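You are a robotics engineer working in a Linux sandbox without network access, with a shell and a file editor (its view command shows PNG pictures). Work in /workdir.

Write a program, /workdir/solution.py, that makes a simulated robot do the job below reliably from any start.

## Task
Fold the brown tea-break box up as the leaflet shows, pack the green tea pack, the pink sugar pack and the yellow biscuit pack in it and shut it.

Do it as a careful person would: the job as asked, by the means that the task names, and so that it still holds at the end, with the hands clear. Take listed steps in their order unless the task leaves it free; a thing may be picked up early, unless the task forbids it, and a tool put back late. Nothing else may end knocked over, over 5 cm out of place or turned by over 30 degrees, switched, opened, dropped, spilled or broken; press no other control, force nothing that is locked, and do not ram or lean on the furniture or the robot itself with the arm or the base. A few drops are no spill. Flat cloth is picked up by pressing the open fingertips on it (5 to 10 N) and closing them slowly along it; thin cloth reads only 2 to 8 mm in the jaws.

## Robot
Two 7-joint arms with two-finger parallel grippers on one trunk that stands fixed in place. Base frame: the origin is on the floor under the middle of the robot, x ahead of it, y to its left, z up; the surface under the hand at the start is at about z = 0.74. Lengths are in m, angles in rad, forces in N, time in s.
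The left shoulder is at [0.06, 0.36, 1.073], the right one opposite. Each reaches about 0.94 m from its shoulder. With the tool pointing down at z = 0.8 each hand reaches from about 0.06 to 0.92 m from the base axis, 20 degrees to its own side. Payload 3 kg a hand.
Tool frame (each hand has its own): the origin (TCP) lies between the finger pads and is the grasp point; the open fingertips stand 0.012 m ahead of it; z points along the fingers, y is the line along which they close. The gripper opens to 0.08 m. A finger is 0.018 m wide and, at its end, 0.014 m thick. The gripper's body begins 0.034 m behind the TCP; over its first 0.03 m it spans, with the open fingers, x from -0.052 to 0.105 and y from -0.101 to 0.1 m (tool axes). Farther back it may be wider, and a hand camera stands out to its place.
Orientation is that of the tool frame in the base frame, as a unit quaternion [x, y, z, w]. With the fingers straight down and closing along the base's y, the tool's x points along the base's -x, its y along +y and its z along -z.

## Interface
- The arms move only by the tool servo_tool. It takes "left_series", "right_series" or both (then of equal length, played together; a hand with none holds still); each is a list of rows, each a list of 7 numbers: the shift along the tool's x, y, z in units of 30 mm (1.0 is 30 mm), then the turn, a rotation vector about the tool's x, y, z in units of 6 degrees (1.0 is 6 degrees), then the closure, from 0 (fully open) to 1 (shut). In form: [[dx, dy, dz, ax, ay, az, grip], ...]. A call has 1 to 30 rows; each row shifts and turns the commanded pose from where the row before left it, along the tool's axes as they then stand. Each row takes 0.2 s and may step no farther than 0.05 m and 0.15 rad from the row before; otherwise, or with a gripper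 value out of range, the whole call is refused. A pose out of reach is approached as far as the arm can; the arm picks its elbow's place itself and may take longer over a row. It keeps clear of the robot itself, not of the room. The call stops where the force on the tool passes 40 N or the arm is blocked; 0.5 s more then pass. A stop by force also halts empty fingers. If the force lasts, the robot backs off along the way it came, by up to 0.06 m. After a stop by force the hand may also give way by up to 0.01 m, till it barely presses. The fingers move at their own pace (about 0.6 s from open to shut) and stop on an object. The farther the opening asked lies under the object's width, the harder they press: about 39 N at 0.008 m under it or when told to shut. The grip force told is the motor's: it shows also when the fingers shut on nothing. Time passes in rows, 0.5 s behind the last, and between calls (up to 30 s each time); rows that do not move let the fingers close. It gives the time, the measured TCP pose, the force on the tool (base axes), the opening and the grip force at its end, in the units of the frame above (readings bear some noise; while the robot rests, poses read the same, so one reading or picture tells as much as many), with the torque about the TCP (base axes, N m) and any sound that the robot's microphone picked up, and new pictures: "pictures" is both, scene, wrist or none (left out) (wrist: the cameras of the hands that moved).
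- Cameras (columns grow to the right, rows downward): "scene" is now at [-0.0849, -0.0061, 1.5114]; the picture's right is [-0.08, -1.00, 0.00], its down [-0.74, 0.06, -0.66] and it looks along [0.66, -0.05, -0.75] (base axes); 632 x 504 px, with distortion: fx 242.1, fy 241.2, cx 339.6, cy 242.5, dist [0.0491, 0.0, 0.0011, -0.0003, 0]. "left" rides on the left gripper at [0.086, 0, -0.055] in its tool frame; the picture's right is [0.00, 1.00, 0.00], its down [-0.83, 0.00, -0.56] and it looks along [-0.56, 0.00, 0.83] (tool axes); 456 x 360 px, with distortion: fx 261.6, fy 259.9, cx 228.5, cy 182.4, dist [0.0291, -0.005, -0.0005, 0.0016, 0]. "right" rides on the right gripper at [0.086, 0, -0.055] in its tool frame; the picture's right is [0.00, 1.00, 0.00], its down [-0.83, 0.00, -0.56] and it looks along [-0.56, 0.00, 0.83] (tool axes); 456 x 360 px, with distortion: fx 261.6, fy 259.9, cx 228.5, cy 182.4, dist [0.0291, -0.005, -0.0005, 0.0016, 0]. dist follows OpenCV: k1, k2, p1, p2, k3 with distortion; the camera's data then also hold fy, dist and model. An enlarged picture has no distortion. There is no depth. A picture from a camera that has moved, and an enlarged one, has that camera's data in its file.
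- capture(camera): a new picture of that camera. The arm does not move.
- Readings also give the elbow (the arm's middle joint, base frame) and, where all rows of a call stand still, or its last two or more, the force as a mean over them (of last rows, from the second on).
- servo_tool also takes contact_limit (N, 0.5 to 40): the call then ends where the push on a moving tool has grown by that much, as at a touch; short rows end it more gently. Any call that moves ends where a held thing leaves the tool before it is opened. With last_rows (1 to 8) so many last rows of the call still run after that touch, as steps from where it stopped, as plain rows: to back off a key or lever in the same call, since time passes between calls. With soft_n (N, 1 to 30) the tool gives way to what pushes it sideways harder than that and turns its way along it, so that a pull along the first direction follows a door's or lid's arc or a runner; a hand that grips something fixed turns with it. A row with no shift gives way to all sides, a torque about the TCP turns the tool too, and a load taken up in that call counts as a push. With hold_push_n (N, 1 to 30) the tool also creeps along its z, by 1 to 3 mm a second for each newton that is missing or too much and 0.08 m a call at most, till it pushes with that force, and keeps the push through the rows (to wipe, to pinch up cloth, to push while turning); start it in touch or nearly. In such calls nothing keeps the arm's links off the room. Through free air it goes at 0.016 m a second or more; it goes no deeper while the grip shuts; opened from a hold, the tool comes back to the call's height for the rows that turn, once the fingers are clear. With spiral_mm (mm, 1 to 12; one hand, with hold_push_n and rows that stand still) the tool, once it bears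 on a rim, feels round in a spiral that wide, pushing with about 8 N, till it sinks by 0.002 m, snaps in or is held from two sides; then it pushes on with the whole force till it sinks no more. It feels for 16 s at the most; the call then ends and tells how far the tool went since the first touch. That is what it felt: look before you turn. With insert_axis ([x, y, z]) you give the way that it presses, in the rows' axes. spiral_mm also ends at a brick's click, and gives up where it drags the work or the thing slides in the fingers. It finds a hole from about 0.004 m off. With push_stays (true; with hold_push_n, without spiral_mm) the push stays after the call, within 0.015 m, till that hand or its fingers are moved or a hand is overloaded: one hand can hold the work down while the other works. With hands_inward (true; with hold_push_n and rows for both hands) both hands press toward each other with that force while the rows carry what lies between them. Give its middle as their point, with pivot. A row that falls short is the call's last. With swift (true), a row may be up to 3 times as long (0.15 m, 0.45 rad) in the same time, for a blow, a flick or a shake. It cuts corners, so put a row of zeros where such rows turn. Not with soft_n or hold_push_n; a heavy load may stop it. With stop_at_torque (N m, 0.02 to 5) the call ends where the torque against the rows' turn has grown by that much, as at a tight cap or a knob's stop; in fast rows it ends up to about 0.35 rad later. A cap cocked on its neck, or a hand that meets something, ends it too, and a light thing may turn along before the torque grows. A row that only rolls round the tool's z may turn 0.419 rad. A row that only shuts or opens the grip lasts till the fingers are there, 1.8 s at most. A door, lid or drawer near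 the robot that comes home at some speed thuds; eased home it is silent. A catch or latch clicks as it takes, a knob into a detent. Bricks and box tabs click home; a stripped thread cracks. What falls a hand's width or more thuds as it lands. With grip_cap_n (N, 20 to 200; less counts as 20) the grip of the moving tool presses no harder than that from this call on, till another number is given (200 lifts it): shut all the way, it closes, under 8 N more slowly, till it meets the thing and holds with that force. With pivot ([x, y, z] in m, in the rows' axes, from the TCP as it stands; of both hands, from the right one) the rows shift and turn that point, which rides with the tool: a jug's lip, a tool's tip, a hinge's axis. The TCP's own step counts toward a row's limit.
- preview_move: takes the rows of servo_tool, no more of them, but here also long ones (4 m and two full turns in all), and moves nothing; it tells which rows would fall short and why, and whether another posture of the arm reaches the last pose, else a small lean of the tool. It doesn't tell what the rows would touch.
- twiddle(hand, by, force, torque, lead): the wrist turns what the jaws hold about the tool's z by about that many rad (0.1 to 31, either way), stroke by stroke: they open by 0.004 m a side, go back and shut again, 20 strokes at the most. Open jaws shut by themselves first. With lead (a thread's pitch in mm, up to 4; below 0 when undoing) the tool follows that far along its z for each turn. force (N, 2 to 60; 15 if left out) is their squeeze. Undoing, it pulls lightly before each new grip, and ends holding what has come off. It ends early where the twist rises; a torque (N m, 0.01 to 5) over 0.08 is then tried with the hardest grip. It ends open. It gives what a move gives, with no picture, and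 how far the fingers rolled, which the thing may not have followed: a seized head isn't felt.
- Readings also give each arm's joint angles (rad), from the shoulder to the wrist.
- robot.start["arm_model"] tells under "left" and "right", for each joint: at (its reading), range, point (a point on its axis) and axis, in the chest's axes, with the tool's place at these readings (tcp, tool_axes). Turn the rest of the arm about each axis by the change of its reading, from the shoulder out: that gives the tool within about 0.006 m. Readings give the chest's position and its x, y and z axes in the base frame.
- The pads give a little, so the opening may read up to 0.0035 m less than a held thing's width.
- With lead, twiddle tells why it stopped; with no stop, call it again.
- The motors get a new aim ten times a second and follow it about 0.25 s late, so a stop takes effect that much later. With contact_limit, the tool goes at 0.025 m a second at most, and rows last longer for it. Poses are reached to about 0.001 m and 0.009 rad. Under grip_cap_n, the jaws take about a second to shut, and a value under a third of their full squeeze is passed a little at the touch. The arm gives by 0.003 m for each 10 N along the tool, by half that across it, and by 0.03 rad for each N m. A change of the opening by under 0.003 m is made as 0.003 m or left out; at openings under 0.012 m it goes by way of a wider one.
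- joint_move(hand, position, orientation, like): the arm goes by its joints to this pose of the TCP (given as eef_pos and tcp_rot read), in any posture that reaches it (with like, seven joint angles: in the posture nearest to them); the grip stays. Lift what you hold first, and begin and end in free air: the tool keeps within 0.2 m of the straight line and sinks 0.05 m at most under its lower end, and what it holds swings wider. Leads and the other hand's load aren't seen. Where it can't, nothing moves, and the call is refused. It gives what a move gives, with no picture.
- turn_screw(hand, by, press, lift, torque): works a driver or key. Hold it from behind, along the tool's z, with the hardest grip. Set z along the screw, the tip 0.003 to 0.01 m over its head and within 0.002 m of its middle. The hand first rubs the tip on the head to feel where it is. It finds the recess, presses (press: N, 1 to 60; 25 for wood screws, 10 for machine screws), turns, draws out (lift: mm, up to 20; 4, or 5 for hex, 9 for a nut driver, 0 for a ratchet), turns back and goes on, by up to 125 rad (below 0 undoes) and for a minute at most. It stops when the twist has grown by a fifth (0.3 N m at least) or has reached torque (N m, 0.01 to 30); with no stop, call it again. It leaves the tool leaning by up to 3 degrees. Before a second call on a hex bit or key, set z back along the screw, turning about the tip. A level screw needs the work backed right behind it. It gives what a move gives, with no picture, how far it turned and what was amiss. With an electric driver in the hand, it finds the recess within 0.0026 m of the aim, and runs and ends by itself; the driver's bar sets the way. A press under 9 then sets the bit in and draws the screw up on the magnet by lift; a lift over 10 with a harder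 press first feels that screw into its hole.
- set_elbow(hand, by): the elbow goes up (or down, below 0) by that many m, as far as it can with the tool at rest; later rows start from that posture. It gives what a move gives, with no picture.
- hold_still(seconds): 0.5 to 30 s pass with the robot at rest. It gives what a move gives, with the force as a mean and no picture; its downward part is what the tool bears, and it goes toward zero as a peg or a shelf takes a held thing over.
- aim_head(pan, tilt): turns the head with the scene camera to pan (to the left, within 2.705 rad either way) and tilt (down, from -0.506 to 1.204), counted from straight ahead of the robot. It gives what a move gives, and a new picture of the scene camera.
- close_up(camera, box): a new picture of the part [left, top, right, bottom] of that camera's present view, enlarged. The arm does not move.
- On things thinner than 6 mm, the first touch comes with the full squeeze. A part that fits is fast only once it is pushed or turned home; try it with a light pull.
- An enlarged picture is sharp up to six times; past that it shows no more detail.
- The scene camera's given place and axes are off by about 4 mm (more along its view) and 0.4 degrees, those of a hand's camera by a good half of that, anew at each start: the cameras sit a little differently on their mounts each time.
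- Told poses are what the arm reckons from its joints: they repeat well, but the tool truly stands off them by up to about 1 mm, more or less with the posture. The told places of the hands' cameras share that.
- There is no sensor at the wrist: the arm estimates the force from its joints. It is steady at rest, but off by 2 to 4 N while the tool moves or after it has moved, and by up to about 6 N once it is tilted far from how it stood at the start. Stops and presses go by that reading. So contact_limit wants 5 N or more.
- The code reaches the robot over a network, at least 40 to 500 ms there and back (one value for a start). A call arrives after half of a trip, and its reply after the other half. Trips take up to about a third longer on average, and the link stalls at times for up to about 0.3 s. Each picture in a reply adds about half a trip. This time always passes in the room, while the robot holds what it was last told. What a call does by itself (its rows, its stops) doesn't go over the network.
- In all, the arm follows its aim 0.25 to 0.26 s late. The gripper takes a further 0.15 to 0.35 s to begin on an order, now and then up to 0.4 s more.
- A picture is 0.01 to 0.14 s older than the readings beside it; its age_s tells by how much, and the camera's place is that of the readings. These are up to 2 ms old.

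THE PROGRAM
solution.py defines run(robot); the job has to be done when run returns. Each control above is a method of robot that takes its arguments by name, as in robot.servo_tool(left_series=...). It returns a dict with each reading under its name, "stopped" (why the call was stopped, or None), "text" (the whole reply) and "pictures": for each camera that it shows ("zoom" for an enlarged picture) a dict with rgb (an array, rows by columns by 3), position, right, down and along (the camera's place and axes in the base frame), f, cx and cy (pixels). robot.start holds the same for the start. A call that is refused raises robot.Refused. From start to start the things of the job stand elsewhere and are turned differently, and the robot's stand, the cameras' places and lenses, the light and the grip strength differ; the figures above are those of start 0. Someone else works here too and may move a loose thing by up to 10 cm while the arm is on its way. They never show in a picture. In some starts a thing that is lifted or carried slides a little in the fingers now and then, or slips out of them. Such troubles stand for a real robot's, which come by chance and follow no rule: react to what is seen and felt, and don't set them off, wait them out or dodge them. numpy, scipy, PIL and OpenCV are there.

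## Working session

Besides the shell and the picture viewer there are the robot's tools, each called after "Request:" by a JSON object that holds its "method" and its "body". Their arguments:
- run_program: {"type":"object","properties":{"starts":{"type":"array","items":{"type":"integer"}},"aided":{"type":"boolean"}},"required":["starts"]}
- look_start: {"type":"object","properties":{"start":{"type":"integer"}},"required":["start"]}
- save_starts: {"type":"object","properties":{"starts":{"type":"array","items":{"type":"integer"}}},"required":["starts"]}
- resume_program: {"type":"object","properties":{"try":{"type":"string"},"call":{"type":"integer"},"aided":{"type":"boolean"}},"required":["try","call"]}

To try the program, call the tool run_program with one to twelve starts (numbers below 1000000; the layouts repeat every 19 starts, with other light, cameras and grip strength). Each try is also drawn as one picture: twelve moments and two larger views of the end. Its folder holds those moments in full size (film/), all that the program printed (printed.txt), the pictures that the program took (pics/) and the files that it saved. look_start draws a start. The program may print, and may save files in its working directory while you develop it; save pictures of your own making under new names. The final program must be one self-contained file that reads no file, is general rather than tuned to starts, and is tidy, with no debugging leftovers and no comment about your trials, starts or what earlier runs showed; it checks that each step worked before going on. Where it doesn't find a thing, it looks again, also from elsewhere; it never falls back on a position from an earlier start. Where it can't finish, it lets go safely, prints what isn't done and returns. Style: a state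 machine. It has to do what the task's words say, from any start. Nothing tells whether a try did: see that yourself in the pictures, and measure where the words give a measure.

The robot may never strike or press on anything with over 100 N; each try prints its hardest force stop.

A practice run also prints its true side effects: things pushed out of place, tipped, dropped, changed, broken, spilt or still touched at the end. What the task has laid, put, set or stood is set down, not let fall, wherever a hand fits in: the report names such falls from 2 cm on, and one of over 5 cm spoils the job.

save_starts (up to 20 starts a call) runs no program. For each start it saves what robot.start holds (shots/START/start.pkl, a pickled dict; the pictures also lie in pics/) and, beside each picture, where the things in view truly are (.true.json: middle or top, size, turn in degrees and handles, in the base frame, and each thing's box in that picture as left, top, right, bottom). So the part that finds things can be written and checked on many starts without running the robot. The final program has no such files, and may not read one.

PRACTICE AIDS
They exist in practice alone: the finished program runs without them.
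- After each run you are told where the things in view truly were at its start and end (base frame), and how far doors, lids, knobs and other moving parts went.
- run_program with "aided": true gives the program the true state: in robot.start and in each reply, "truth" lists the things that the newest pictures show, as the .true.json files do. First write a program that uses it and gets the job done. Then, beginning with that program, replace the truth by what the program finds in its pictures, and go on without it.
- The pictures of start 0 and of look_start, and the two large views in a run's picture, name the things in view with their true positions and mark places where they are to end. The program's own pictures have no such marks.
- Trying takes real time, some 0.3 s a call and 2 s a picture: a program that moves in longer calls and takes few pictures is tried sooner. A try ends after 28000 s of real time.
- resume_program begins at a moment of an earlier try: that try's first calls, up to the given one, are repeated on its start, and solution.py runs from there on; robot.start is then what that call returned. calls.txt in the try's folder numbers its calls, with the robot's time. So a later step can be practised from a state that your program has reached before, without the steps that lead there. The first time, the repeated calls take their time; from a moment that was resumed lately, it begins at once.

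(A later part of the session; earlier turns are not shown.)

```bash
cd /workdir && sed -n 310,545p parts/e_job.py
```

```text
                   -side: [self.holding((wall + 90) / 2), self.holding().pushing(-15 * EZ)]}, speed=50)
        arms.go(side, *(finger(102 + 38 * cos(a), 68 + 38 * sin(a)) for a in (90, 105, 120, 135)), speed=60)
        arms.go(side, *(over_wall(box, side, *point) for point in ((100, 90, 42), (86, 84, 42), (87, 76, 50))),
                speed=35)

    def right_flap(self, side, outer):
        """Push a flap that is rolled but has sprung back upright, with the jaws astride it."""
        jaws, x = partial(over_wall, self.box, side), 73 + 63 * cos(outer)
        self.arms.go(side, jaws(x, 110, OPEN), jaws(x, 35, OPEN), speed=80)
        self.arms.go(-side, self.holding(90).pushing(-15 * EZ), speed=30)
        self.shape["front"] = 90
        self.arms.go(side, jaws(min(x, 85), 45, OPEN), jaws(70, 56, OPEN), jaws(87, 56, 50).lasting(5), speed=35)

    def lock_wall(self, side):
        """Squeeze the two walls together; in a light grip, stroke them down till the tabs click.

        The hand rises as it squeezes, so that the tabs do not drag on the base.  A press on the
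        wall's top sends them fully home.
        """
        arms, jaws = self.arms, partial(over_wall, self.box, side)
        arms.go(side, jaws(87, 24, 50), speed=35)
        for _ in range(4):
            with suppress(Stopped):
                arms.go(side, jaws(89, 22, 34).lasting(3), jaws(93, 24, 26).lasting(2), jaws(96, 26, 18).lasting(2),
                        jaws(100, 27.5, 0).lasting(6))
                arms.go(side, jaws(100, 27.5, 6).lasting(4), loose=True)
                for z in (22, 19, 17, 15.5, 14, 13):
                    if not arms.heard("click") and arms.force(side)[2] < 31:
                        arms.go(side, jaws(100, z, 6), speed=12)
            arms.go(side, jaws(100, 24, 6), speed=30, loose=True)
            if arms.heard("click"):
                break
        arms.go(side, jaws(100, 24, 30).lasting(4), jaws(100, 85, 30), loose=True)
        if not arms.heard("click"):
            raise Trouble(f"the {HAND[side]} wall's tabs did not click")
        with suppress(Stopped):
            arms.go(side, jaws(100, 80, 0).lasting(4), jaws(100, 70, 0), speed=40)
            arms.go(side, jaws(100, 65.5, 0).pushing(-15 * EZ), speed=8)
        arms.go(side, jaws(100, 90, 0), abreast(self.box, side))

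    def pinch_wing(self, side, gap):
        """Sweep a wing forward with one finger and pinch it against the lid, down to an opening."""
        arms, wing = self.arms, partial(at_wing, self.box, side)
        arms.arrive({side: [wing(190, -20, OPEN, 170), wing(185, 88, OPEN, 170), wing(132, 88, OPEN)]})
        arms.go(side, wing(132, 62, OPEN), wing(127, 42, OPEN), wing(114, 27, 64), wing(98, 22, 45), speed=80)
        arms.go(side, wing(72, 24, 45), *(wing(72, 62 - gap - more, gap + more) for more in (16, 12, 8, 4)),
                wing(72, 62 - gap, gap).lasting(4), speed=60)
        arms.wait(6)
        arms.go(side, wing(74, 30, 36).lasting(3), wing(125, 28, 36), wing(190, 0, 36, 170), speed=120, loose=True)
        self.shape[part(side, "wing")] = 83

    def crease_tuck(self, side):
        """Bend the tuck flap forward a little, so that a push from above will fold it."""
        arms, box = self.arms, self.box

        def tuck(lid, slant, gap=0):
            return over_lid(box, side, on_tuck(lid, slant, 40, 0), slant, gap, 45, lean=10)

        over = tuck(90, 0, 40).raised(45)
        arms.arrive({side: [over.moved(box.way(side * 130, 0)), over]})
        arms.go(side, tuck(90, 0, 40), tuck(90, 0).lasting(6), speed=100)
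        arms.go(side, tuck(96, 10), tuck(103, 21), tuck(110, 32), speed=80, spin=23)
        arms.wait(3)
        arms.go(side, tuck(100, 28), tuck(90, 24), tuck(85, 26), speed=80, spin=23)
        over = tuck(85, 26, 30).backed(45)
        arms.go(side, tuck(85, 26, 30).lasting(3), over, over.moved(box.way(side * 130, 0)), loose=True)
        self.shape["tuck"] = 21

    def bend_tuck(self):
        """Fold the tuck flap of the upright lid over with the palm of the right hand."""
        arms, box = self.arms, self.box

        def palm(y, z):
            return over_lid(box, 1, (y, z + 6.5), 0, OPEN, 72, lean=20, spot=(0, -34))

        arms.arrive({1: [palm(20, 295).moved(box.way(140, 0)), palm(52, 295), palm(52, 250)]})
        arms.go(1, palm(56, 222), palm(66, 203), palm(80, 186), palm(90, 175), speed=45)
        arms.wait(4)
        arms.go(1, palm(66, 186), palm(30, 196), palm(10, 208), palm(14, 212), palm(22, 265), speed=80)

    def lower_lid(self):
        """Pinch the tuck flap under the lid, lead it in behind the front wall and press the lid down."""
        arms, box = self.arms, self.box

        def on_tuck_flap(y, z, gap):
            return over_lid(box, 1, (y, z), -38, gap, 35, spot=(-1, 12))

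        def closing(lid, y, z):
            return astride(box, 1, (y, z), on_lid(lid, 55))

        arms.go(1, on_tuck_flap(36, 240, 74), on_tuck_flap(36, 222, 74))
        arms.go(1, on_tuck_flap(36, 200, 74), on_tuck_flap(32, 186, 74), on_tuck_flap(22, 174, 70),
                on_tuck_flap(16, 164, 66), pinching_lid(box, 1, 86).lasting(4), pinching_lid(box, 1, 79),
                pinching_lid(box, 1, 72), speed=40, loose=True)
        arms.go(-1, on_rim(box, -1, 68), speed=20)
        arms.go(-1, on_rim(box, -1, 85, y=-80), on_rim(box, -1, 125, 250, -70))
        self.pins.clear()
        arms.go(1, *(pinching_lid(box, 1, lid).raised(-1) for lid in (64, 56, 48, 40, 32)),
                speed=50, spin=17, loose=True)
        arms.go(1, closing(26, -46, 72), closing(21, -48, 71), closing(16, -53, 72).lasting(2),
                closing(13, -60, 76).lasting(2), closing(10, -70, 80).lasting(2), closing(3, -72, 79),
                speed=20, spin=17, loose=True)
        arms.go(1, closing(-4, -72, 74), speed=10, loose=True)
        arms.wait(8)
        arms.go(1, closing(12, -72, 90), speed=20, loose=True)
        arms.go(1, closing(12, -72, 90).raised(80))
        self.shape.update({part(side, "wing"): 89 for side in HAND})

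    def inspect_lid(self):
        """Look at the lid from both sides; tell whether it lies level, which it does only when tucked in.

        Shutting slides the box, so the lid's angle is sought again once the box's place is known.
        """
        self.arms.move({side: [peering(self.box, side)] for side in HAND})
        views = self.look(HAND)
        self.shape = self.fit(views, self.shape, self.half_done).shape
        self.park()
        return self.shape["back"] + self.shape["lid"] > 176.5

    def draw_out(self, name):
        """Find a pack, and slide it into the open if it is hemmed in; gives the hand for it and its place."""
        arms, panels = self.arms, panel_outlines(self.shape)
        standing = [points for points in panels if points[:, 2].max() > self.table + 30]
        others = [pack_corners(*pack) for pack in self.packs.items() if pack[0] != name]
        rooms = Room(standing, self.barred), Room(standing + others), Room(panels + others, self.surround.taken)
        for strokes_left in (3, 2, 1, 0):
            place = self.locate(name)
            side = 1 if place.origin[1] < 0 else -1
            self.park(side)
            if not (stroke := strokes_left and sliding_stroke(side, name, place, *rooms)):
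                return side, place
            press, shift = stroke
            arms.arrive({side: [press.moved(shift).raised(215), press.raised(215), press.raised(25)]}, speed=140)
            self.pin(side, press.raised, 0, -13 * EZ)
            arms.go(side, arms.aim[side].moved(shift), speed=30)
            self.unpin(side, 215)
            self.park(side)

    def pick(self, name, z):
        """Grip a pack across its width and lift it; gives the hand."""
        side, place = self.draw_out(name)
        hover, gap = pack_grip(side, place, 65, OPEN), gentle_gap(name)
        self.arms.arrive({side: [hover.raised(175), hover]})
        seen = find_pack(self.eyes.from_hand(side), name, self.table, place.origin, 200)
        if not seen or np.linalg.norm(seen.origin - place.origin) > 12 or abs(wrap(seen.yaw - place.yaw, 0, 180)) > 8:
            raise Moved(f"the {name} pack was moved")
        self.packs[name] = seen
        self.arms.go(side, pack_grip(side, seen, 32, OPEN), speed=120)
        if self.arms.feel(side, pack_grip(side, seen, z, OPEN), 10):
            raise Moved(f"the fingers came down on the {name} pack")
        self.arms.go(side, pack_grip(side, seen, z, gap).lasting(6))
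        self.load = Load(side, name, np.zeros(3), [])
        self.load = self.load._replace(seat=self.slip())
        self.carry(pack_grip(side, seen, CARRY_Z, gap), speed=100)
        return side

    def loaded(self):
        return 1.5 < self.arms.gap(self.load.side) - gentle_gap(self.load.name) < 8

    def slip(self):
        """How far the carried pack has slid along the tool's x and z, and how far it has pitched."""
        side, name, seat, _ = self.load
        if not self.loaded():
            raise Slipped(f"the {name} pack is not in the fingers")
        return pack_in_hand(self.eyes.from_hand(side), name, self.arms.pose(side)) - seat

    def carry(self, *waypoints, **options):
        side, name, _, way_back = self.load
        self.arms.arrive({side: waypoints}, loose=True, **options)
        if not self.loaded():
            raise Slipped(f"the {name} pack slipped out of the fingers")
        way_back += waypoints

    def set_down(self):
        """Lower the carried pack till it bears on the table, and let it go."""
        side, arms = self.load.side, self.arms
        aim = arms.aim[side].lasting(1)
        if self.loaded():
            with suppress(Stopped):
                arms.go(side, aim.raised(self.table + 14 - aim.pos[2]), speed=20, contact_limit=6)
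        free = arms.aim[side].opened(min(arms.gap(side) + 14, OPEN))
        self.load = None
        arms.go(side, free, free.backed(70).lasting(1), loose=True)

    def let_go(self):
        """Release whatever the hands hold or press, and take them clear."""
        if self.load:
            if self.loaded():
                self.arms.go(self.load.side, *self.load.way_back[::-1] or [self.arms.aim[self.load.side]], loose=True)
            self.set_down()
        for side in HAND:
            if side not in self.pins and not (self.grip and self.grip.side == side):
                aim = self.arms.aim[side].lasting(1)
                if aim.pos[2] < self.table + 235:
                    free, (x, y, z) = aim.opened(max(aim.gap, 30)), -90 * aim.rot[:, 2]
                    with suppress(Stopped):
                        self.arms.go(side, free, free.moved(vec(max(x, 0), y, z)).lasting(1), speed=90, loose=True)
                self.park(side)
        for side in list(self.pins):
            self.unpin(side)
        if self.grip:
            self.release_front()
        self.park()

    # ---- the states

    def survey(self):
        """Find the blank, and learn from several views of it how the cameras sit."""
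        self.park()
        table = self.eyes.whole_table()
        x, y = brownest_spot(table, TABLE_HEIGHT)
        shape = search_box(table, dict(FLAT, x=x - 50, y=y, z=TABLE_HEIGHT, yaw=-90), 70, 180)
        shape = fit_box([table], shape, dict(x=20, y=20, yaw=8)).shape
        middle = place_of(shape).world((0, 60, 0))
        views = [self.eyes.around(middle, 270)]
        for ahead, roll in ((-40, 0), (40, 170)):
            self.arms.move({side: [Pose(middle + (ahead, -side * 180, 170), turn(EZ, side * roll) @ DOWN, OPEN)]
                            for side in HAND})
            views += map(self.eyes.from_hand, HAND)
        self.park()
        table = self.eyes.whole_table()
        for free in (dict(z=10), {}):
            for mount in self.eyes.mounts.values():
                mount[:] = 0
            fit = fit_box(views + [table], shape, dict(x=20, y=20, yaw=3, **free), MOUNT_SPREAD,
                          reaches=(20, 14, 8, 4, 2.5, 2.5))
            if abs(fit.shape["z"] - TABLE_HEIGHT) > 7:
                break
        found, sought = sum(fit.support.values())
        if found < 0.88 * sought:
            raise Moved("the views of the blank do not agree")
        self.shape = fit.shape
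        self.packs = {name: find_pack(table, name, self.table) or self.locate(name) for name in PACKS}
        things = panel_outlines(self.shape) + [pack_corners(*pack) for pack in self.packs.items()]
        self.surround = surroundings(table, self.table, things)
        self.barred = barred_places(table, self.table, self.surround, middle[0] + 100)
```

```bash
cd /workdir && cat parts/d_poses.py
```

```text
# ------------------------------------------------------------------------------------ poses at the box

OPEN = 80.0
# Reaching out from these postures, the left elbow swings clear of the right arm, which keeps off the wall.
PARKED_JOINTS = {-1: (-0.45, -0.36, 0.36, 2.69, 0.18, 0.8, -0.23), 1: (-0.2, -0.34, 0.11, 2.69, 0.05, 0.79, -0.14)}
BASE_DEPTH, FRONT_REACH = 118.0, 180.4  # from the back crease to the front crease and to the front edge

# The outline of the gripper's body, counterweight and camera, in the tool's axes.
GRIPPER = vec(*product((-20, 20), np.linspace(-101, 101, 21), (-34,)), *product((-52,), (-25, 0, 25), (-48,)),
              *product(range(30, 111, 10), (-13, 13), (-55,)))

# A grip on the front wall: the hand, the place along X, the camera's side, the lean toward it.
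Grip = namedtuple("Grip", "side x camera lean reach", defaults=(46.5,))
# Two fingertips on the back wall: the place along X, the camera's side along Y, the lean toward Y.
Pin = namedtuple("Pin", "x camera lean")


def parked(side, z):
    return Pose(vec(450, -side * 400, z + 240), DOWN, OPEN)


def aside(box, side, y=-59):
    """Beside the box, with the camera outward."""
    return box.pose((side * 215, y, 115), leaning(side * EX, 15), side * EX, OPEN)


def abreast(box, side):
    """Beside the box, with the camera toward the front."""
    return box.pose((side * 230, -40, 115), -EZ, -EY, OPEN)


def peering(box, side):
    """Beside the box, with the camera looking low across its top."""
    return box.pose((side * 215, -20, 135), leaning(side * EX, 35), side * EX, OPEN)


def on_back_wall(box, pin, z):
    return box.pose((pin.x, 97, z), leaning(EY, pin.lean), pin.camera * EY, OPEN, (9 * pin.camera, 0, 12))


def on_flap(box, side, z):
    return box.pose((side * 205, 0, z), leaning(side * EX, 15), side * EX, OPEN, (9, 0, 12))


def on_rim(box, side, z, x=56, y=-60):
    return box.pose((side * x, y, z), leaning(-EY, 10), -EY, 60)


def at_front_edge(box, grip, angle, bite, lean, depth=0, corner=0, rock=0, gap=OPEN):
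    """The front pad against the blank's front edge, with the base raised about the back crease.

    corner: the side of the pad that leads, +1 at the camera.  rock: the lean away from the camera.
    """
    reach, camera = FRONT_REACH - bite, grip.camera * EX
    tilt = turn(EZ, 4 * corner * grip.camera) @ turn(EY, -rock * grip.camera)
    return box.pose(vec(grip.x, 59 - reach * cos(angle), reach * sin(angle)) + 9 * corner * camera,
                    tilt @ leaning(-EY, lean), tilt @ camera, gap, (9 * corner, grip.camera * gap / 2, 12 - depth))


# The pad catches the card's end with one corner and lifts it by friction.  It rocks about that corner
# till the other is well under the card, and takes the edge on its face there.
# For each step: the base's angle, the hand's lean, the pad's depth, its leading corner and its rock.
EDGE_WALK = [(2, 2.6, 0, 1, 0), (7.5, 2.6, 0, 1, 0), (7.5, 2.6, 0.3, 0.5, 13), (7.5, 2.6, 1, 0.4, 26),
             (7.5, 2.6, 2.8, 0, 26), (7.5, 2.6, 7, -1, 26), (7.5, 2.6, 7, -1, 0), (13, 9, 7, 0, 0)]


def on_front_wall(box, grip, angle, gap=0, base=0, hand=None):
    """The jaws round the front wall at an angle; base: how far the base is raised."""
    fold, tilt = turn(-EX, angle - 90), turn(-EX, (hand or angle) - 90)
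    crease = vec(grip.x, 59 - BASE_DEPTH * cos(base), CARD / 2 + BASE_DEPTH * sin(base))
    camera = grip.camera * EX
    return box.pose(crease + fold @ EZ * grip.reach, tilt @ leaning(camera, grip.lean), tilt @ camera,
                    gap, (0, 0, 0))


def behind_lid(box, side, angle, bite, under=0):
    """The shut fingers against the far edge of a wing, with the lid raised about the back crease."""
    normal, edge = unit([side * 0.34, 0.94, 0]), unit([side * 0.94, -0.34, 0])
    x, reach = np.interp(angle, [40, 70], [106, 120]), np.interp(angle, [40, 50, 90], [164, 162.5, 145])
    point = vec(side * x, 59 + reach * cos(angle) + 1.5 * sin(angle), max(1 + reach * sin(angle) - under, 2))
    return box.pose(point - bite * normal, leaning(edge, 22), edge, 0, (9, side * 14, 12))


def on_back(box, side, angle, reach, x=80):
    """The shut fingers on the outside of the back wall or lid, folded far over the base.

    The hand tilts with the lid, which keeps the gripper's body above the tuck flap.
    """
    point = (side * x, 59 + reach * cos(angle) + 1.5 * sin(angle), 1.5 + reach * sin(angle) - 1.5 * cos(angle))
    return box.pose(point, turn(EX, angle - 163) @ leaning(side * EX, 16), side * EX, 0, (9, side * 14, 12))


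def behind_ear(box, side, y, z=30, x=128):
    return box.pose((side * x, y, z), leaning(side * EX, 30), side * EX, 0, (0, side * 14, 12))


def inner_finger(box, side, point, gap, across, lean=0, swing=0):
    """The jaws across the side wall; the point lies on the inner fingertip, across from its pad."""
    front = turn(EZ, side * swing) @ -EY
    return box.pose(point, leaning(front, lean), front, gap, (0, side * (gap / 2 + across), 12))


# For each ear: its angle, the fingertip's distance from the ear's crease and from the wall's crease,
# and the hand's lean and swing.  The ears are bent far past square, since they spring back.
EAR_STROKES = {
    "front ear": [(-34, 46, 90, 10, 0), (-34, 46, 34, 10, 0), (-15, 42, 34, 10, 0), (15, 38, 34, 8, 0),
                  (45, 38, 34, 5, 0), (75, 38, 34, 0, 0), (100, 38, 34, 0, 0), (120, 38, 34, 0, 0),
                  (131, 40, 34, 0, 0)],
    "back ear": [(-10, 84, 56, 33, 36), (-10, 78, 38, 33, 36), (-8, 60, 38, 33, 36), (4, 52, 38, 33, 26),
                 (22, 48, 37, 33, 12), (45, 44, 36, 34, 0), (70, 41, 36, 35, 0), (100, 40, 36, 36, 4),
                 (126, 40, 36, 36, 8), (139, 46, 36, 36, 10)]}


def ear_stroke(box, side, ear, wall):
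    end = 1 if ear == "back ear" else -1
    up, inward = vec(0, end * cos(wall), sin(wall)), vec(0, -end * sin(wall), cos(wall))
    return [inner_finger(box, side, vec(side * (100 + out * cos(angle)), end * 59, CARD / 2)
                         + up * height + inward * out * sin(angle), OPEN, 7, lean, swing)
            for angle, out, height, lean, swing in EAR_STROKES[ear]]


def over_wall(box, side, x, z, gap):
    return box.pose((side * x, -30, z), -EZ, -EY, gap)


def at_wing(box, side, x, y, gap, z=136):
    """The hand from the side, closing along Y; the point is the inner corner of the front pad."""
    return box.pose((side * x, y, z), leaning(side * EX, 52), side * EX, gap, (-9, side * gap / 2, 12))


def on_lid(angle, reach, out=CARD / 2):
    """Y and Z of a point on the outside of the lid, which stands an angle above shut."""
    return vec(59 - reach * cos(angle) + out * sin(angle), 64.5 + reach * sin(angle) + out * cos(angle))


def on_tuck(lid, slant, reach, out=CARD / 2):
    """Y and Z of a point on the outside of the tuck flap, which slants forward from upright."""
    return on_lid(lid, 114.5, 0) + reach * vec(-sin(slant), cos(slant)) + out * vec(cos(slant), sin(slant))


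def over_lid(box, side, point, tilt, gap, x, lean=0, spot=(0, 0)):
    """The hand above the lid, closing along Y, with its wrist tilted toward the front.

    spot: what is put at the point, as the front (-1) or back (1) pad and a place along the tool's z.
    """
    return box.pose((side * x, *point), turn(EX, tilt) @ leaning(side * EX, lean), side * EX, gap,
                    (0, -side * spot[0] * gap / 2, spot[1]))


def astride(box, side, front, back):
    """The two fingertips at two points (Y and Z)."""
    span = back - vec(*front)
    return over_lid(box, side, back, heading(*span), min(OPEN, np.linalg.norm(span)), 35, spot=(1, 12))


def pinching_lid(box, side, lid):
    """One fingertip on the lid and one on the tuck flap, which is bent under it."""
    return astride(box, side, on_tuck(lid, 204 - lid, 42), on_lid(lid, 55))


def gentle_gap(name):
    """The opening that holds a pack with about 20 N; the full squeeze would dent it."""
    return PACKS[name][1] - 5


def pack_grip(side, place, z, gap):
    """The jaws across a pack, with the fingertips z above the table."""
    roll = wrap(side * (place.yaw - 180), middle=30, period=180)
    rot = turn(EZ, side * roll) @ DOWN
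    return Pose(place.world((0, 0, z)) + rot @ vec(8, 0, -12), rot, gap)


def can_grip(grip, tall, low, margin):
    """Whether the gripper's body is clear of what is tall, and its open fingertips of what is low."""
    tips = vec(*product((-9, 9), (-54, -40, 40, 54), (12,)))
    return min(tall.clearance(grip.world(GRIPPER)), low.clearance(grip.world(tips))) > margin


def sliding_stroke(side, name, place, tall, low, floor):
    """For a pack that cannot be gripped where it is: a pose on its top, and a shift that frees it."""
    points, grip = pack_points(name, place), pack_grip(side, place, 0, OPEN)
    if can_grip(grip, tall, low, 5):
        return None
    presses = [Place(*place.origin[:2], side * roll, place.origin[2])
               .pose((0, 0, PACKS[name][2]), leaning(-EX, lean), -EX, 20, (9, 0, 12))
               for lean, roll in product((2, 22), (0, 45, 90, -45, -90, 135, 180))]
    for distance, angle in product(range(30, 151, 20), range(0, 360, 30)):
        path = np.outer(range(0, distance + 1, 10), (cos(angle), sin(angle), 0))
        if (can_grip(grip.moved(path[-1]), tall, low, 22)
                and floor.clearance(np.vstack(path[2:, None] + points)) > 4):
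            rooms = [min(tall.clearance(np.vstack(path[:, None] + press.world(GRIPPER))), 20) for press in presses]
            if max(rooms) > 5:
                return presses[np.argmax(rooms)], path[-1]
    return None


def drag_places(start, goal, farthest=np.inf, shape=None):
    """Places that lead the box from one to another, turning about the blank's middle.

    A flat shape is drawn back wherever it would reach past x = farthest.
    """
    swing, middle = wrap(goal.yaw - start.yaw), vec(0, 50, 0)
    a, b = start.world(middle), goal.world(middle)
    places = []
    for share in np.linspace(0, 1, 2 + int(max(abs(swing) / 10, np.linalg.norm(b - a) / 40))):
        yaw = start.yaw + swing * share
        x, y, z = a + (b - a) * share - turn(EZ, yaw) @ middle
        if shape and share:
            outlines = panel_outlines(dict(shape, x=x, y=y, yaw=yaw))
            x -= max(np.concatenate(outlines)[:, 0].max() - farthest, 0)
        places.append(Place(x, y, yaw, z))
    return places


def lifting_options(box):
    """Ways to pin the blank with one hand and lift its front edge with the other, likeliest first."""
    options = []
    for side, x, camera, (pin_camera, lean) in product(HAND, (-45, 45), (-1, 1), ((-1, 32), (1, 16), (1, 4))):
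        grip, pin = Grip(side, x, camera, 0), Pin(-20 * np.sign(x), pin_camera, lean)
        lifter, holder = at_front_edge(box, grip, 20, 0, 20).backed(200), on_back_wall(box, pin, 0).backed(200)
        rolls = vec(swing_and_roll(side, lifter.rot)[3], swing_and_roll(-side, holder.rot)[3])
        apart = side * (holder.pos[1] - lifter.pos[1])
        cramped = sum(max(390 - np.linalg.norm(pose.pos[:2] - SHOULDER[hand]), 0)
                      for hand, pose in ((side, lifter), (-side, holder)))
        if np.all(abs(rolls - 60) < 135):
            options.append((apart + 3 * lean - 2 * cramped - 0.4 * abs(rolls - 60).sum(), grip, pin))
    return [option[1:] for option in sorted(options, reverse=True)]


def lifting_stages(box, grip, pin):
    """The poses that decide whether the arms can raise the front wall this way."""
    side, holding = grip.side, on_back_wall(box, pin, 0)
    return [{side: at_front_edge(box, grip, 0, -6, 3).raised(70), -side: holding.raised(70)},
            {side: at_front_edge(box, grip, 0, -6, 3), -side: holding},
            {side: at_front_edge(box, grip, 7.5, 2, 2.6, rock=26)},
            {side: at_front_edge(box, grip, 12, 2, 8)},
            {side: at_front_edge(box, grip, 28, 2, 22, 7)},
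            {side: at_front_edge(box, grip, 39, 3, 22, 25)},
            {side: at_front_edge(box, grip, 39, 6, 22, 25, gap=0)},
            {-side: holding.raised(70)},
            {-side: parked(-side, box.origin[2])},
            {side: on_front_wall(box, grip, 72, base=30)},
            {side: on_front_wall(box, grip, 88, base=15)},
            {side: on_front_wall(box, grip, 90)},
            {side: on_front_wall(box, grip, 123)},
            {side: on_front_wall(box, grip, 73)}]


def dragging_options(places):
    """Grips for sliding the box along places, each with the number of places that it reaches."""
    options = []
    for side, camera in product(HAND, (-1, 1)):
        grip = Grip(side, side * 45, camera, 0)
        pose = on_front_wall(places[0], grip, 90)
        rolls = swing_and_roll(side, pose.rot)[3] + side * (vec(*(p.yaw for p in places)) - places[0].yaw)
        count = np.argmax(np.append(abs(rolls - 60) > 128, True))
        for part_way in {count, count // 2} - {0, 1}:
            options.append(((part_way, -side * pose.pos[1] - abs(rolls[0] - 60)), grip, part_way))
    return [option[1:] for option in sorted(options, reverse=True)]


def pack_points(name, place, fingers=0):
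    """Points that cover a pack on the table and, if wanted, a strip for the fingers at each side."""
    length, width, _ = PACKS[name]
    points = [(x, y, 0) for x in np.linspace(-length, length, 9) / 2 for y in np.linspace(-width, width, 5) / 2]
    return place.world(points + [(x, y * (width / 2 + fingers), 0) for x in (-20, 0, 20) for y in (-1, 1)])


def parking_spot(name, place, passage, others, surround):
    """The nearest place on the same side of the table where a pack is out of the way, or None."""
    side, spots = 1 if place.origin[1] < 0 else -1, []
    for x, y, yaw in product(range(360, 800, 10), range(190, 460, 10), (0, 90, place.yaw)):
        spot = Place(x, -side * y, yaw, place.origin[2])
        spots.append((np.linalg.norm(spot.origin - place.origin) + abs(wrap(yaw - place.yaw, 0, 180)) / 2, spot))
    for _, spot in sorted(spots, key=lambda entry: entry[0]):
        points = pack_points(name, spot)
        way = np.linspace(place.origin, spot.origin - side * 55 * EY, 30)
        if (passage.clearance(points) > 16 and others.clearance(pack_points(name, spot, 32)) > 30
                and surround.clearance(np.vstack([points, way])) > 12):
            return spot
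    return None
```

```bash
cd /workdir && cat parts/b_sight.py
```

```text
# ------------------------------------------------------------------------------------ seeing

class View:
    """A picture, with its camera's told place corrected by the mounting error.

    balls: the middles and radii of spheres that cover the arms.
    """

    def __init__(self, camera, picture, mounts, balls):
        self.camera, self.picture, self.mounts, self.balls = camera, picture, mounts, balls
        self.told_axes = np.column_stack([picture[k] for k in ("right", "down", "along")])
        self.told_eye = vec(*picture["position"]) * 1000
        self.height, self.width = picture["rgb"].shape[:2]
        logs = np.log(cv2.GaussianBlur(picture["rgb"].astype(np.float32), (0, 0), 0.7) + 6)
        red = logs[..., 0] - logs[..., 2]
        tint = logs[..., 1] - logs[..., 2] - 0.55 * red  # near 0 for card and for white in any light
        self.light, self.brown = logs.mean(axis=2), np.minimum(red, 0.9)
        self.rough = 1.5 * cv2.GaussianBlur(np.hypot(*np.gradient(logs[..., 0])), (0, 0), 1.5)
        self.colours = {"pink": (tint < -0.15) & (red < 0.9), "yellow": (tint > 0.16) & (red > 0.35),
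                        "green": (tint > 0.19) & (red < 0.35)}

    def eye(self):
        return self.told_eye + self.told_axes @ self.mounts[self.camera][:3]

    def project(self, points):
        """Pixels and depths of points of the room."""
        tilt = Rotation.from_rotvec(self.mounts[self.camera][3:], degrees=True).as_matrix()
        seen = (points - self.eye()) @ (self.told_axes @ tilt)
        depth = np.maximum(seen[..., 2], 1.0)
        x, y = np.clip(seen[..., 0] / depth, -2, 2), np.clip(seen[..., 1] / depth, -2, 2)
        pic = self.picture
        k1, k2, p1, p2, k3 = pic.get("dist", np.zeros(5))
        r2 = x * x + y * y
        scale = 1 + r2 * (k1 + r2 * (k2 + r2 * k3))
        x, y = (x * scale + 2 * p1 * x * y + p2 * (r2 + 2 * x * x),
                y * scale + 2 * p2 * x * y + p1 * (r2 + 2 * y * y))
        return np.stack([pic["cx"] + pic["f"] * x, pic["cy"] + pic.get("fy", pic["f"]) * y], -1), depth

    def shows(self, pixels, border=3):
        """Whether pixels lie in the picture and, for a hand's camera, short of the fingers."""
        limit = vec(self.width, self.height * (1 if self.camera == "scene" else 0.69))
        return ((pixels >= border) & (pixels < limit - 1 - border)).all(-1)

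    def hides(self, points, margin=0):
        """Whether an arm is in the line of sight to each of the points."""
        rays, middles = points - self.eye(), self.balls[:, :3] - self.eye()
        shares = np.clip(rays @ middles.T / (rays * rays).sum(axis=1, keepdims=True), 0, 1)
        distances = np.linalg.norm(shares[..., None] * rays[:, None] - middles, axis=2)
        return (distances < self.balls[:, 3] + margin).any(axis=1)

    def read(self, layer, pixels):
        """A layer's values at a table of pixels; nan outside the picture."""
        pixels = pixels.astype(np.float32)
        return cv2.remap(layer.astype(np.float32), pixels[..., 0], pixels[..., 1],
                         cv2.INTER_LINEAR, borderValue=np.nan)

    def from_above(self, layer, xs, ys, z):
        """A layer as a map of a level plane, with x down the rows and y along them."""
        grid = np.stack([*np.meshgrid(xs, ys, indexing="ij"), np.full((len(xs), len(ys)), z)], -1)
        return self.read(layer, self.project(grid)[0])


class Outline:
    """The edges that the box, in a given shape, shows in a view.

    Outer edges stand out against the room; the others are cut edges in front of more card.
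    """

    def __init__(self, view, shape):
        self.view = view
        frames, covered = panel_frames(shape), np.zeros((view.height, view.width), np.uint8)
        found = []
        for index, (name, (points, normals, cut)) in enumerate(RIMS.items()):
            rot, shift = frames[name]
            to_eye = (view.eye() - shift) @ rot - points
            upper = (to_eye[:, 2] > CARD / 2) != ((to_eye * normals).sum(axis=1) > 0)
            rim = points + np.outer(upper, EZ * CARD)
            pixels, depth = view.project(rim @ rot.T + shift)
            run = view.project((rim + np.cross(EZ, normals)) @ rot.T + shift)[0] - pixels
            out = run[:, ::-1] * (1, -1) / (np.linalg.norm(run, axis=1, keepdims=True) + 1e-9)
            out *= np.sign(((pixels - pixels.mean(axis=0)) * out).sum(axis=1, keepdims=True))
            cv2.fillConvexPoly(covered, cv2.convexHull(np.int32(pixels * 8)), 1, shift=3)
            found.append((np.full(len(rim), index), rim, pixels, out, depth / view.picture["f"], cut))
        self.panel, self.rim, pixels, out, grain, cut = map(np.concatenate, zip(*found))
        beside = pixels[:, None] + out[:, None] * vec(1.8, 4.0)[:, None]
        outer = view.read(covered, beside).sum(axis=1) < 0.3
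        self.rim[~outer, 2] = CARD / 2
        points = self.points(frames)
        inner = cut & (points[:, 2] > shape["z"] + 25) & ~behind_card(frames, view.eye(), points)
        keep = view.shows(pixels) & ~view.hides(points) & (outer | inner)
        self.panel, self.rim, self.pixels = self.panel[keep], self.rim[keep], view.project(points)[0][keep]
        self.out, self.grain, self.outer = out[keep], grain[keep], outer[keep]

    def points(self, frames):
        rots, shifts = map(np.array, zip(*(frames[name] for name in RIMS)))
        return np.einsum("nij,nj->ni", rots[self.panel], self.rim) + shifts[self.panel]

    def match(self, reach):
        """Look, up to reach to either side of each point, for a step from brown or for a cut edge."""
        self.seen, self.offset = np.zeros(len(self.rim), bool), np.zeros(len(self.rim))
        if not len(self.rim):
            return
        steps = np.arange(-1, 1.01, 1 / 24) * np.maximum(reach / self.grain, 2.5)[:, None]
        spots = self.pixels[:, None] + self.out[:, None] * steps[..., None]
        fall = sum(sign * self.view.read(self.view.brown, spots - self.out[:, None] * sign * far)
                   for sign, far in product((1, -1), (0.8, 1.8))) / 2
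        fall = np.nan_to_num(np.where(self.outer[:, None], fall, self.view.read(self.view.rough, spots)))
        best = np.argmax(fall * (1 - 0.3 * np.linspace(-1, 1, fall.shape[1]) ** 2), axis=1)
        rows = np.arange(len(best))
        peak = fall[rows, best]
        near = np.abs(steps - steps[rows, best][:, None]) < 2.5
        weight = near * np.maximum(fall - 0.6 * peak[:, None], 0) + 1e-9
        self.offset = (weight * steps).sum(axis=1) / weight.sum(axis=1)
        self.seen = (peak > 0.09) & (best > 0) & (best < fall.shape[1] - 1)

    def explained(self, reach):
        """A score for the length of picture edge that the shape accounts for, less what it lacks."""
        self.match(reach)
        spots = (self.pixels + self.out * self.offset[:, None])[self.seen]
        marks, radius = np.zeros(self.view.light.shape, np.uint8), 3 / np.median(np.append(self.grain, 1))
        for spot in np.int32(spots * 8):
            cv2.circle(marks, tuple(spot), int(radius * 8), 1, -1, shift=3)
        slack = np.abs(self.offset * self.grain)[self.seen].sum() / reach
        return marks.sum() / (2.7 * radius ** 2) - 0.5 * (~self.seen).sum() - 0.3 * slack

    def misses(self, frames):
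        """How far (mm) the matched edges lie outside the model's; cut edges count half."""
        moved = ((self.view.project(self.points(frames))[0] - self.pixels) * self.out).sum(axis=1)
        return ((self.offset - moved) * self.grain * (0.5 + 0.5 * self.outer))[self.seen]


Fit = namedtuple("Fit", "shape doubt support")


def fit_box(views, shape, spread, mount_spread=None, reaches=(14, 8, 4, 2.5)):
    """Fit the entries of a shape named in spread, and any cameras' mounts, to the views.

    Gives the shape, the standard error of each entry and, for each panel, the length of its
    outline that was found where the model has it and the length that was looked for.
    """
    shape, mounts, mount_spread = dict(shape), views[0].mounts, mount_spread or {}
    slots = [(shape, key) for key in spread] + [(mounts[c], i) for c in mount_spread for i in range(6)]
    sigma = np.concatenate([list(spread.values()), *mount_spread.values()])
    prior = vec(*(holder[key] for holder, key in slots))
    values, floor = prior.copy(), vec(*(0 if key in ("base", "back") else -np.inf for _, key in slots))

    def misses(trial):
        for (holder, key), value in zip(slots, trial):
            holder[key] = value
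        frames = panel_frames(shape)
        return np.concatenate([outline.misses(frames) for outline in outlines])

    for reach in reaches:
        outlines = [Outline(view, shape) for view in views]
        for outline in outlines:
            outline.match(reach)
        miss = misses(values)
        slope = np.column_stack([(misses(values + 0.01 * e) - miss) / 0.01 for e in np.eye(len(slots))])
        step = np.zeros(len(slots))
        for scale in np.linspace(1.0, 0.3, 6) * reach:
            weight = np.maximum(1 - ((miss + slope @ step) / (scale + 0.8)) ** 2, 0) ** 2 / 1.5 ** 2
            normal = slope.T @ (slope * weight[:, None]) + np.diag(sigma ** -2.0)
            step = np.linalg.solve(normal, (prior - values) / sigma ** 2 - slope.T @ (weight * miss))
        values = np.maximum(values + step, floor)
        miss = misses(values)
    sought = np.concatenate([outline.panel for outline in outlines])
    found = np.concatenate([outline.panel[outline.seen] for outline in outlines])[np.abs(miss) < 1.6]
    support = {name: 4 * vec((found == i).sum(), (sought == i).sum()) for i, name in enumerate(RIMS)}
    return Fit(shape, dict(zip(spread, np.sqrt(np.diag(np.linalg.inv(normal))))), support)


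def search_box(view, shape, shift, swing, pivot=(0, 50, 0)):
    """The shape moved by up to shift, and turned by up to swing, to where the view shows it."""
    outline = Outline(view, shape)
    some = np.flatnonzero(outline.outer)[::3]
    if len(some) < 7:
        return shape
    points, outward = outline.points(panel_frames(shape))[some], outline.out[some] * 8 / outline.grain[some, None]
    centre, brown = place_of(shape).world(pivot), cv2.GaussianBlur(view.brown, (0, 0), 3)
    steps = np.arange(-shift, shift + 1, 10)
    shifts = vec(*((x, y, 0) for x, y in product(steps, steps)))
    best = (-np.inf, None, None)
    for angle in np.arange(-swing, swing + 1, 4):
        pixels = view.project((points - centre) @ turn(EZ, angle).T + centre + shifts[:, None])[0]
        out = outward @ turn(EZ, angle)[:2, :2]
        fall = view.read(brown, pixels - out) - view.read(brown, pixels + out)
        score = np.clip(np.nan_to_num(fall), -0.3, 0.3).mean(axis=1)
        best = max(best, (score.max(), angle, tuple(shifts[score.argmax()])))
    _, angle, shift = best
    x, y, _ = turn(EZ, angle) @ (place_of(shape).origin - centre) + centre + shift
    return dict(shape, x=x, y=y, yaw=wrap(shape["yaw"] + angle))


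def search_folds(views, shape, choices):
    """The shape with that choice of crease angles which the views bear out best."""
    return max(({**shape, **choice} for choice in choices),
               key=lambda trial: sum(Outline(view, trial).explained(5) for view in views))


def brownest_spot(view, z):
    """The middle of the largest brown patch on the table."""
    xs, ys = np.arange(200, 950, 10), np.arange(-450, 451, 10)
    brown = np.nan_to_num(view.from_above(view.brown * ~view.colours["yellow"], xs, ys, z))
    brown = cv2.GaussianBlur(np.clip(brown - np.median(brown), 0, 0.3), (0, 0), 8)
    i, j = np.unravel_index(brown.argmax(), brown.shape)
    return xs[i], ys[j]


def pack_corners(name, place):
    """The eight corners of a pack; its place is under its middle, with X along its length."""
    return place.world(vec(*product((-0.5, 0.5), (-0.5, 0.5), (0, 1))) * PACKS[name])


def find_pack(view, name, z, near=(600, 0), radius=620):
    """The place of a pack that lies flat at height z and is wholly in view, or None."""
    step, top, eye = 1.5, z + PACKS[name][2], view.eye()
    xs, ys = (np.arange(middle - radius, middle + radius, step) for middle in near[:2])
    mask = np.uint8(view.from_above(view.colours[name], xs, ys, top) > 0.5)
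    mask = cv2.morphologyEx(cv2.morphologyEx(mask, cv2.MORPH_CLOSE, np.ones((5, 5))),
                            cv2.MORPH_OPEN, np.ones((2, 2)))
    ways = vec(*((cos(a), sin(a)) for a in range(0, 360, 12))).T

    def misses(values, extents):
        x, y, yaw, margin = values  # the coloured patch ends about 1.3 mm short of the pack's edges
        rays = pack_corners(name, Place(x, y, yaw, z)) - eye
        corners = eye + rays * (top - eye[2]) / rays[:, 2:]
        return np.append((corners[:, :2] @ ways).max(axis=0) + margin - 1.3 - extents, margin)

    fits = []
    for contour in cv2.findContours(mask, cv2.RETR_EXTERNAL, cv2.CHAIN_APPROX_SIMPLE)[0]:
        points = contour[:, 0, ::-1] * step + (xs[0], ys[0])
        if 0.6 < cv2.contourArea(cv2.convexHull(contour)) * step ** 2 / PACKS[name][:2].prod() < 2.2:
            fits += [least_squares(misses, (*points.mean(axis=0), yaw, 0), args=((points @ ways).max(axis=0),))
                     for yaw in (0, 60, 120)]
    best = min(fits, key=lambda fit: fit.cost, default=None)
    if best is None:
        return None
    place = Place(*best.x[:3], z)
    tolerance = 1.5 + 0.7 * np.linalg.norm(place.origin - eye) / view.picture["f"]
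    return place if max(np.sqrt(np.mean(best.fun ** 2)), abs(best.x[3]) / 1.5) < tolerance else None


def pack_in_hand(view, name, tool):
    """Where a gripped pack's middle is along the tool's x and z, and how it is pitched."""
    patches = cv2.morphologyEx(np.uint8(view.colours[name]), cv2.MORPH_OPEN, np.ones((3, 3)))
    contours = cv2.findContours(patches, cv2.RETR_EXTERNAL, cv2.CHAIN_APPROX_NONE)[0]
    pixels = max(contours, key=cv2.contourArea, default=np.zeros((1, 1, 2)))[:, 0]
    ways = vec(*((sin(a), -cos(a)) for a in (*range(-96, 97, 8), -100, 100))).T
    edges = vec(*product(np.linspace(-0.1, 0.5, 60), (-0.5, 0.5), (-0.5, 0.5))) * PACKS[name]

    def misses(values):
        x, z, pitch = values
        model = view.project(tool.world(edges @ turn(EY, pitch).T + (x, 0, z)))[0]
        sideways = pixels[:, 0].min() + pixels[:, 0].max() - model[:, 0].min() - model[:, 0].max()
        model = model[model[:, 1] <= max(view.height, model[:, 1].min())] + (sideways / 2, 0)
        return (model @ ways).max(axis=0) - (pixels @ ways).max(axis=0)

    return least_squares(misses, (-8, 10, 1)).x


def pack_in_box(view, name, box):
    """Whether a pack lies in the box."""
    xs, ys = (np.arange(middle - 130, middle + 130.0) for middle in box.origin[:2])
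    mask = np.uint8(view.from_above(view.colours[name], xs, ys, box.origin[2] + CARD + PACKS[name][2]) > 0.5)
    rows, columns = np.nonzero(cv2.morphologyEx(mask, cv2.MORPH_OPEN, np.ones((4, 4))))
    x, y, _ = box.local(np.column_stack([xs[rows], ys[columns], 0 * rows])).T
    return np.sum((abs(x) < 100) & (abs(y - 20) < 80)) > 400


class Room:
    """A map of the table that tells how far each spot is from the nearest taken one."""
    CELL = 2.0
    XS, YS = np.arange(150, 1000, CELL), np.arange(-700, 700, CELL)

    def __init__(self, outlines=(), taken=0):
        self.taken = np.zeros((len(self.XS), len(self.YS)), np.uint8) | np.uint8(taken)
        for points in outlines:
            cv2.fillConvexPoly(self.taken, cv2.convexHull(self.cells(points)[:, ::-1].copy()), 1)
        self.distance = cv2.distanceTransform(1 - self.taken, cv2.DIST_L2, 3).clip(0, 1000) * self.CELL

    def cells(self, points):
        cells = (points[:, :2] - (self.XS[0], self.YS[0])) / self.CELL + 0.5
        return np.int32(np.clip(cells, 0, vec(*self.taken.shape) - 1))

    def clearance(self, points):
        return self.distance[tuple(self.cells(points).T)].min()


def surroundings(view, z, known):
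    """The table's edges and what stands on it: all sharp detail apart from the known outlines."""
    eye = view.eye()
    covered = Room([eye + (points - eye) * (z - eye[2]) / (points - eye)[:, 2:] for points in known])
    light = view.from_above(view.light, Room.XS, Room.YS, z)
    detail = np.abs(cv2.GaussianBlur(light, (0, 0), 0.8) - cv2.GaussianBlur(light, (0, 0), 2.5))
    sharp = (detail > max(0.022, 7 * np.nanmedian(detail))) & (covered.distance > 22)
    _, patches, sizes, _ = cv2.connectedComponentsWithStats(cv2.dilate(np.uint8(sharp), np.ones((3, 3))))
    return Room(taken=sharp & (sizes[patches, cv2.CC_STAT_AREA] > 120))


def barred_places(view, z, surround, near):
    """Where the gripper's body may not go: well past the table's sides, and to what stands behind x = near."""
    light = cv2.GaussianBlur(view.from_above(view.light, np.arange(420, 720, 4), Room.YS, z), (0, 0), 1)
    step = np.ma.median(np.ma.masked_invalid(np.gradient(light, axis=1)), axis=0).filled(0)
    right, left = Room.YS[np.argmax(step * (Room.YS < -400))], Room.YS[np.argmin(step * (Room.YS > 270))]
    behind = surround.taken * np.outer(Room.XS > near, (Room.YS > right + 25) & (Room.YS < left - 25))
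    rows, columns = np.nonzero(behind)
    behind[rows, columns] = ~view.hides(np.column_stack([Room.XS[rows], Room.YS[columns], 0 * rows + z]), 25)
    behind = np.pad(np.maximum.accumulate(behind), ((10, 0), (0, 0)))[:-10]  # the leaflet leans back from its foot
    return behind | (Room.YS < right - 20) | (Room.YS > left + 38)
```

```bash
cd /workdir && cat parts/a_base.py; cat runs/103_start140/printed.txt; cat mm.py
```

```text
"""Fold a roll-end mailer box, pack three packs in it and shut it.

Lengths are in mm and angles in degrees; they are converted where the robot is called.
The box's own frame has its origin under the middle of the base, X to the right, Y toward the
lid and Z up.  A "side" is -1 for left and +1 for right, both for the box and for the hands.
"""
from collections import Counter, namedtuple
from contextlib import suppress
from enum import Enum
from functools import partial
from itertools import product

import cv2
import numpy as np
from scipy.optimize import least_squares
from scipy.spatial.transform import Rotation

HAND = {-1: "left", 1: "right"}
TABLE_HEIGHT = 740.0


class Trouble(Exception):
    """A step did not work."""


# ------------------------------------------------------------------------------------ geometry

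def vec(*values):
    return np.array(values, float)


EX, EY, EZ = np.eye(3)


def sin(degrees):
    return np.sin(np.radians(degrees))


def cos(degrees):
    return np.cos(np.radians(degrees))


def heading(x, y):
    return np.degrees(np.arctan2(y, x))


def wrap(degrees, middle=0.0, period=360.0):
    return (degrees - middle + period / 2) % period + middle - period / 2


def unit(v):
    return np.asarray(v, float) / np.linalg.norm(v)


def turn(axis, degrees):
    x, y, z = axis
    k = np.array([[0, -z, y], [z, 0, -x], [-y, x, 0]])
    return np.eye(3) + sin(degrees) * k + (1 - cos(degrees)) * k @ k


def turn_between(a, b):
    """The rotation vector (rad), in the axes of a, that leads from a to b."""
    return Rotation.from_matrix(a.T @ b).as_rotvec()


def tool_axes(fingers, camera):
    """The tool's axes with the fingers along one direction and the camera toward another."""
    z = unit(fingers)
    x = unit(camera - z * (camera @ z))
    return np.column_stack([x, np.cross(z, x), z])


def leaning(toward, degrees):
    """The fingers' direction when the wrist leans toward a level direction."""
    return -toward * sin(degrees) - EZ * cos(degrees)


class Pose(namedtuple("Pose", "pos rot gap rows", defaults=(1,))):
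    """A waypoint: the TCP, the tool's axes, the jaws' opening and the least number of rows."""

    def world(self, points):
        """Where points of the tool are."""
        return points @ self.rot.T + self.pos

    def moved(self, shift):
        return self._replace(pos=self.pos + shift)

    def raised(self, height):
        return self.moved(EZ * height)

    def backed(self, distance):
        return self.moved(-self.rot[:, 2] * distance)

    def opened(self, gap, rows=4):
        return self._replace(gap=gap, rows=rows)

    def lasting(self, rows):
        return self._replace(rows=rows)

    def pushing(self, force):
        """The waypoint sunk into the work so that the arm's give presses with this force."""
        return self.moved(self.rot @ (vec(0.16, 0.16, 0.3) * (self.rot.T @ force)))


class Place:
    """A frame that lies on the table."""

    def __init__(self, x, y, yaw, z):
        self.origin, self.yaw, self.axes = vec(x, y, z), yaw, turn(EZ, yaw)

    def world(self, points):
        return np.asarray(points, float) @ self.axes.T + self.origin

    def local(self, points):
        return (np.asarray(points, float) - self.origin) @ self.axes

    def way(self, x, y, z=0.0):
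        return self.axes @ vec(x, y, z)

    def pose(self, point, fingers, camera, gap, spot=(0, 0, 12)):
        """The waypoint that puts a spot of the tool (by default between its tips) at a point."""
        rot = self.axes @ tool_axes(fingers, camera)
        return Pose(self.world(point) - rot @ vec(*spot), rot, gap)


# ------------------------------------------------------------------------------------ the things

CARD = 3.0
Panel = namedtuple("Panel", "parent hinge axis outline")
PACKS = {"pink": vec(105, 45, 17), "yellow": vec(90, 50, 18), "green": vec(100, 56, 18)}


def part(side, name):
    return f"{HAND[side]} {name}"


def blank_panels():
    """The blank as it lies flat: each panel with the hinge that joins it to its parent.

    Base and back wall have none: either may rise from the table about the crease between them.
    """
    def across(half):
        return half + [(-x, y) for x, y in reversed(half)]

    def along(half):
        return half + [(x, -y) for x, y in reversed(half)]

    panels = {
        "base": Panel(None, (0, 59), -EX, across([(103.3, -59), (103.3, 59)])),
        "front": Panel("base", (0, -59), -EX, across([(100.5, -121.4), (100.5, -59)])),
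        "back": Panel(None, (0, 59), EX, across([(100.5, 59), (100.5, 122)])),
        "lid": Panel("back", (0, 122), EX, across([(92, 122), (92, 236.5)])),
        "tuck": Panel("lid", (0, 236.5), EX,
                      across([(87.5, 236.5), (87.5, 275), (82, 287.5), (70, 294)]))}
    ear = [(100, 61), (151, 61), (154.4, 65), (154.4, 103.5), (131, 117.6), (100, 119.2)]
    flaps = (
        ("outer", "base", 103.3, along([(103.3, 59.8), (166.3, 59.8)])),
        ("top", "outer", 166.3, along([(166.3, 55.8), (173.1, 55.8)])),
        ("inner", "top", 173.1, along([(173.1, 55.8), (233.8, 52.8), (233.8, 42), (236.3, 41),
                                       (236.3, 20), (233.8, 19)])),
        ("back ear", "back", 100, ear),
        ("front ear", "front", 100, [(x, -y) for x, y in ear]),
        ("wing", "lid", 92, [(92, 124.5), (103.5, 127.5), (115.5, 135), (131, 151), (146, 172.7),
                             (146, 210.5), (92, 229.5)]))
    for side, (name, parent, hinge, outline) in product(HAND, flaps):
        panels[part(side, name)] = Panel(parent if parent in panels else part(side, parent),
                                         (side * hinge, 0), -side * EY,
                                         [(side * x, y) for x, y in outline])
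    return panels


PANELS = blank_panels()
FLAT = dict.fromkeys(PANELS, 0.0)


def panel_frames(shape):
    """Where each panel is, for a dict with the box's x, y, z, yaw and its creases' angles."""
    frames, table = {}, (turn(EZ, shape["yaw"]), vec(shape["x"], shape["y"], shape["z"]))
    for name, panel in PANELS.items():
        rot, shift = frames.get(panel.parent, table)
        fold, hinge = turn(panel.axis, shape[name]), vec(*panel.hinge, CARD / 2)
        frames[name] = (rot @ fold, shift + rot @ (hinge - fold @ hinge))
    return frames


def panel_outlines(shape):
    return [np.column_stack([PANELS[name].outline, np.zeros(len(PANELS[name].outline))]) @ rot.T + shift
            for name, (rot, shift) in panel_frames(shape).items()]


def place_of(shape):
    return Place(shape["x"], shape["y"], shape["yaw"], shape["z"])


def rim_points(name, step=4.0):
    """Points along a panel's outline, the outward normal at each, and whether the card is cut there."""
    corners = np.array(PANELS[name].outline, float)
    points, normals = [], []
    for a, b in zip(corners, np.roll(corners, -1, axis=0)):
        count = max(1, int(np.linalg.norm(b - a) / step))
        normal = unit([b[1] - a[1], a[0] - b[0], 0])
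        normal *= np.sign(normal[:2] @ (a - corners.mean(axis=0)))
        points += [(*(a + (b - a) * (i + 0.5) / count), 0) for i in range(count)]
        normals += [normal] * count
    creases = [panel for key, panel in PANELS.items() if name in (key, panel.parent)]
    cut = np.all([abs((vec(*points) - (*p.hinge, 0)) @ np.cross(EZ, p.axis)) > 0.5 for p in creases], axis=0)
    return np.array(points), np.array(normals), cut


def behind_card(frames, eye, points):
    """Whether a panel is in the line of sight to each of the points."""
    hidden = np.zeros(len(points), bool)
    for name, (rot, shift) in frames.items():
        start, ends = (eye - shift) @ rot - EZ * CARD / 2, (points - shift) @ rot - EZ * CARD / 2
        through = (start[2] * ends[:, 2] < 0) & (abs(ends[:, 2]) > CARD)
        spots = start + (ends[through] - start) * start[2] / (start[2] - ends[through, 2:])
        rim, normals, _ = RIMS[name]
        hidden[through] |= (spots @ normals.T - (rim * normals).sum(axis=1) < 1.5).all(axis=1)
    return hidden


RIMS = {name: rim_points(name) for name in PANELS}
Trying to fold the back wall up: stopped in row 2 (left hand): the force on the tool passed its limit at 40 N (the readings are from after the stop); the commanded pose is now the measured one.
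Trying to fold the four ears in: an ear at the left does not stay in.
Trying to fold the lid's wings and tuck flap: stopped in row 5 (left hand): the force on the tool passed its limit at 40 N (the readings are from after the stop); the commanded pose is now the measured one.
Trying to shut the lid: the lid does not stay shut.
The box is folded, packed and shut.
#!/usr/bin/env python3
"""mm.py rundir cols width name-prefixes... -> /tmp/m.png"""
import sys, glob, os
from PIL import Image, ImageDraw
d=sorted(glob.glob(f'/workdir/runs/{sys.argv[1]}*'))[0]
cols,w=int(sys.argv[2]),int(sys.argv[3])
fs=[]
for a in sys.argv[4:]:
    fs+=sorted(glob.glob(f'{d}/{a}*.png')) if '/' in a else sorted(glob.glob(f'{d}/pics/{a}*.png'))
h=int(w*0.795); rows=(len(fs)+cols-1)//cols
W=Image.new('RGB',(cols*w,rows*h))
for i,f in enumerate(fs):
    im=Image.open(f).convert('RGB').resize((w,h),Image.LANCZOS)
    ImageDraw.Draw(im).text((3,3),os.path.basename(f)[:-4],fill=(255,255,0))
    W.paste(im,((i%cols)*w,(i//cols)*h))
W.save('/tmp/m.png'); print(len(fs),W.size)
```

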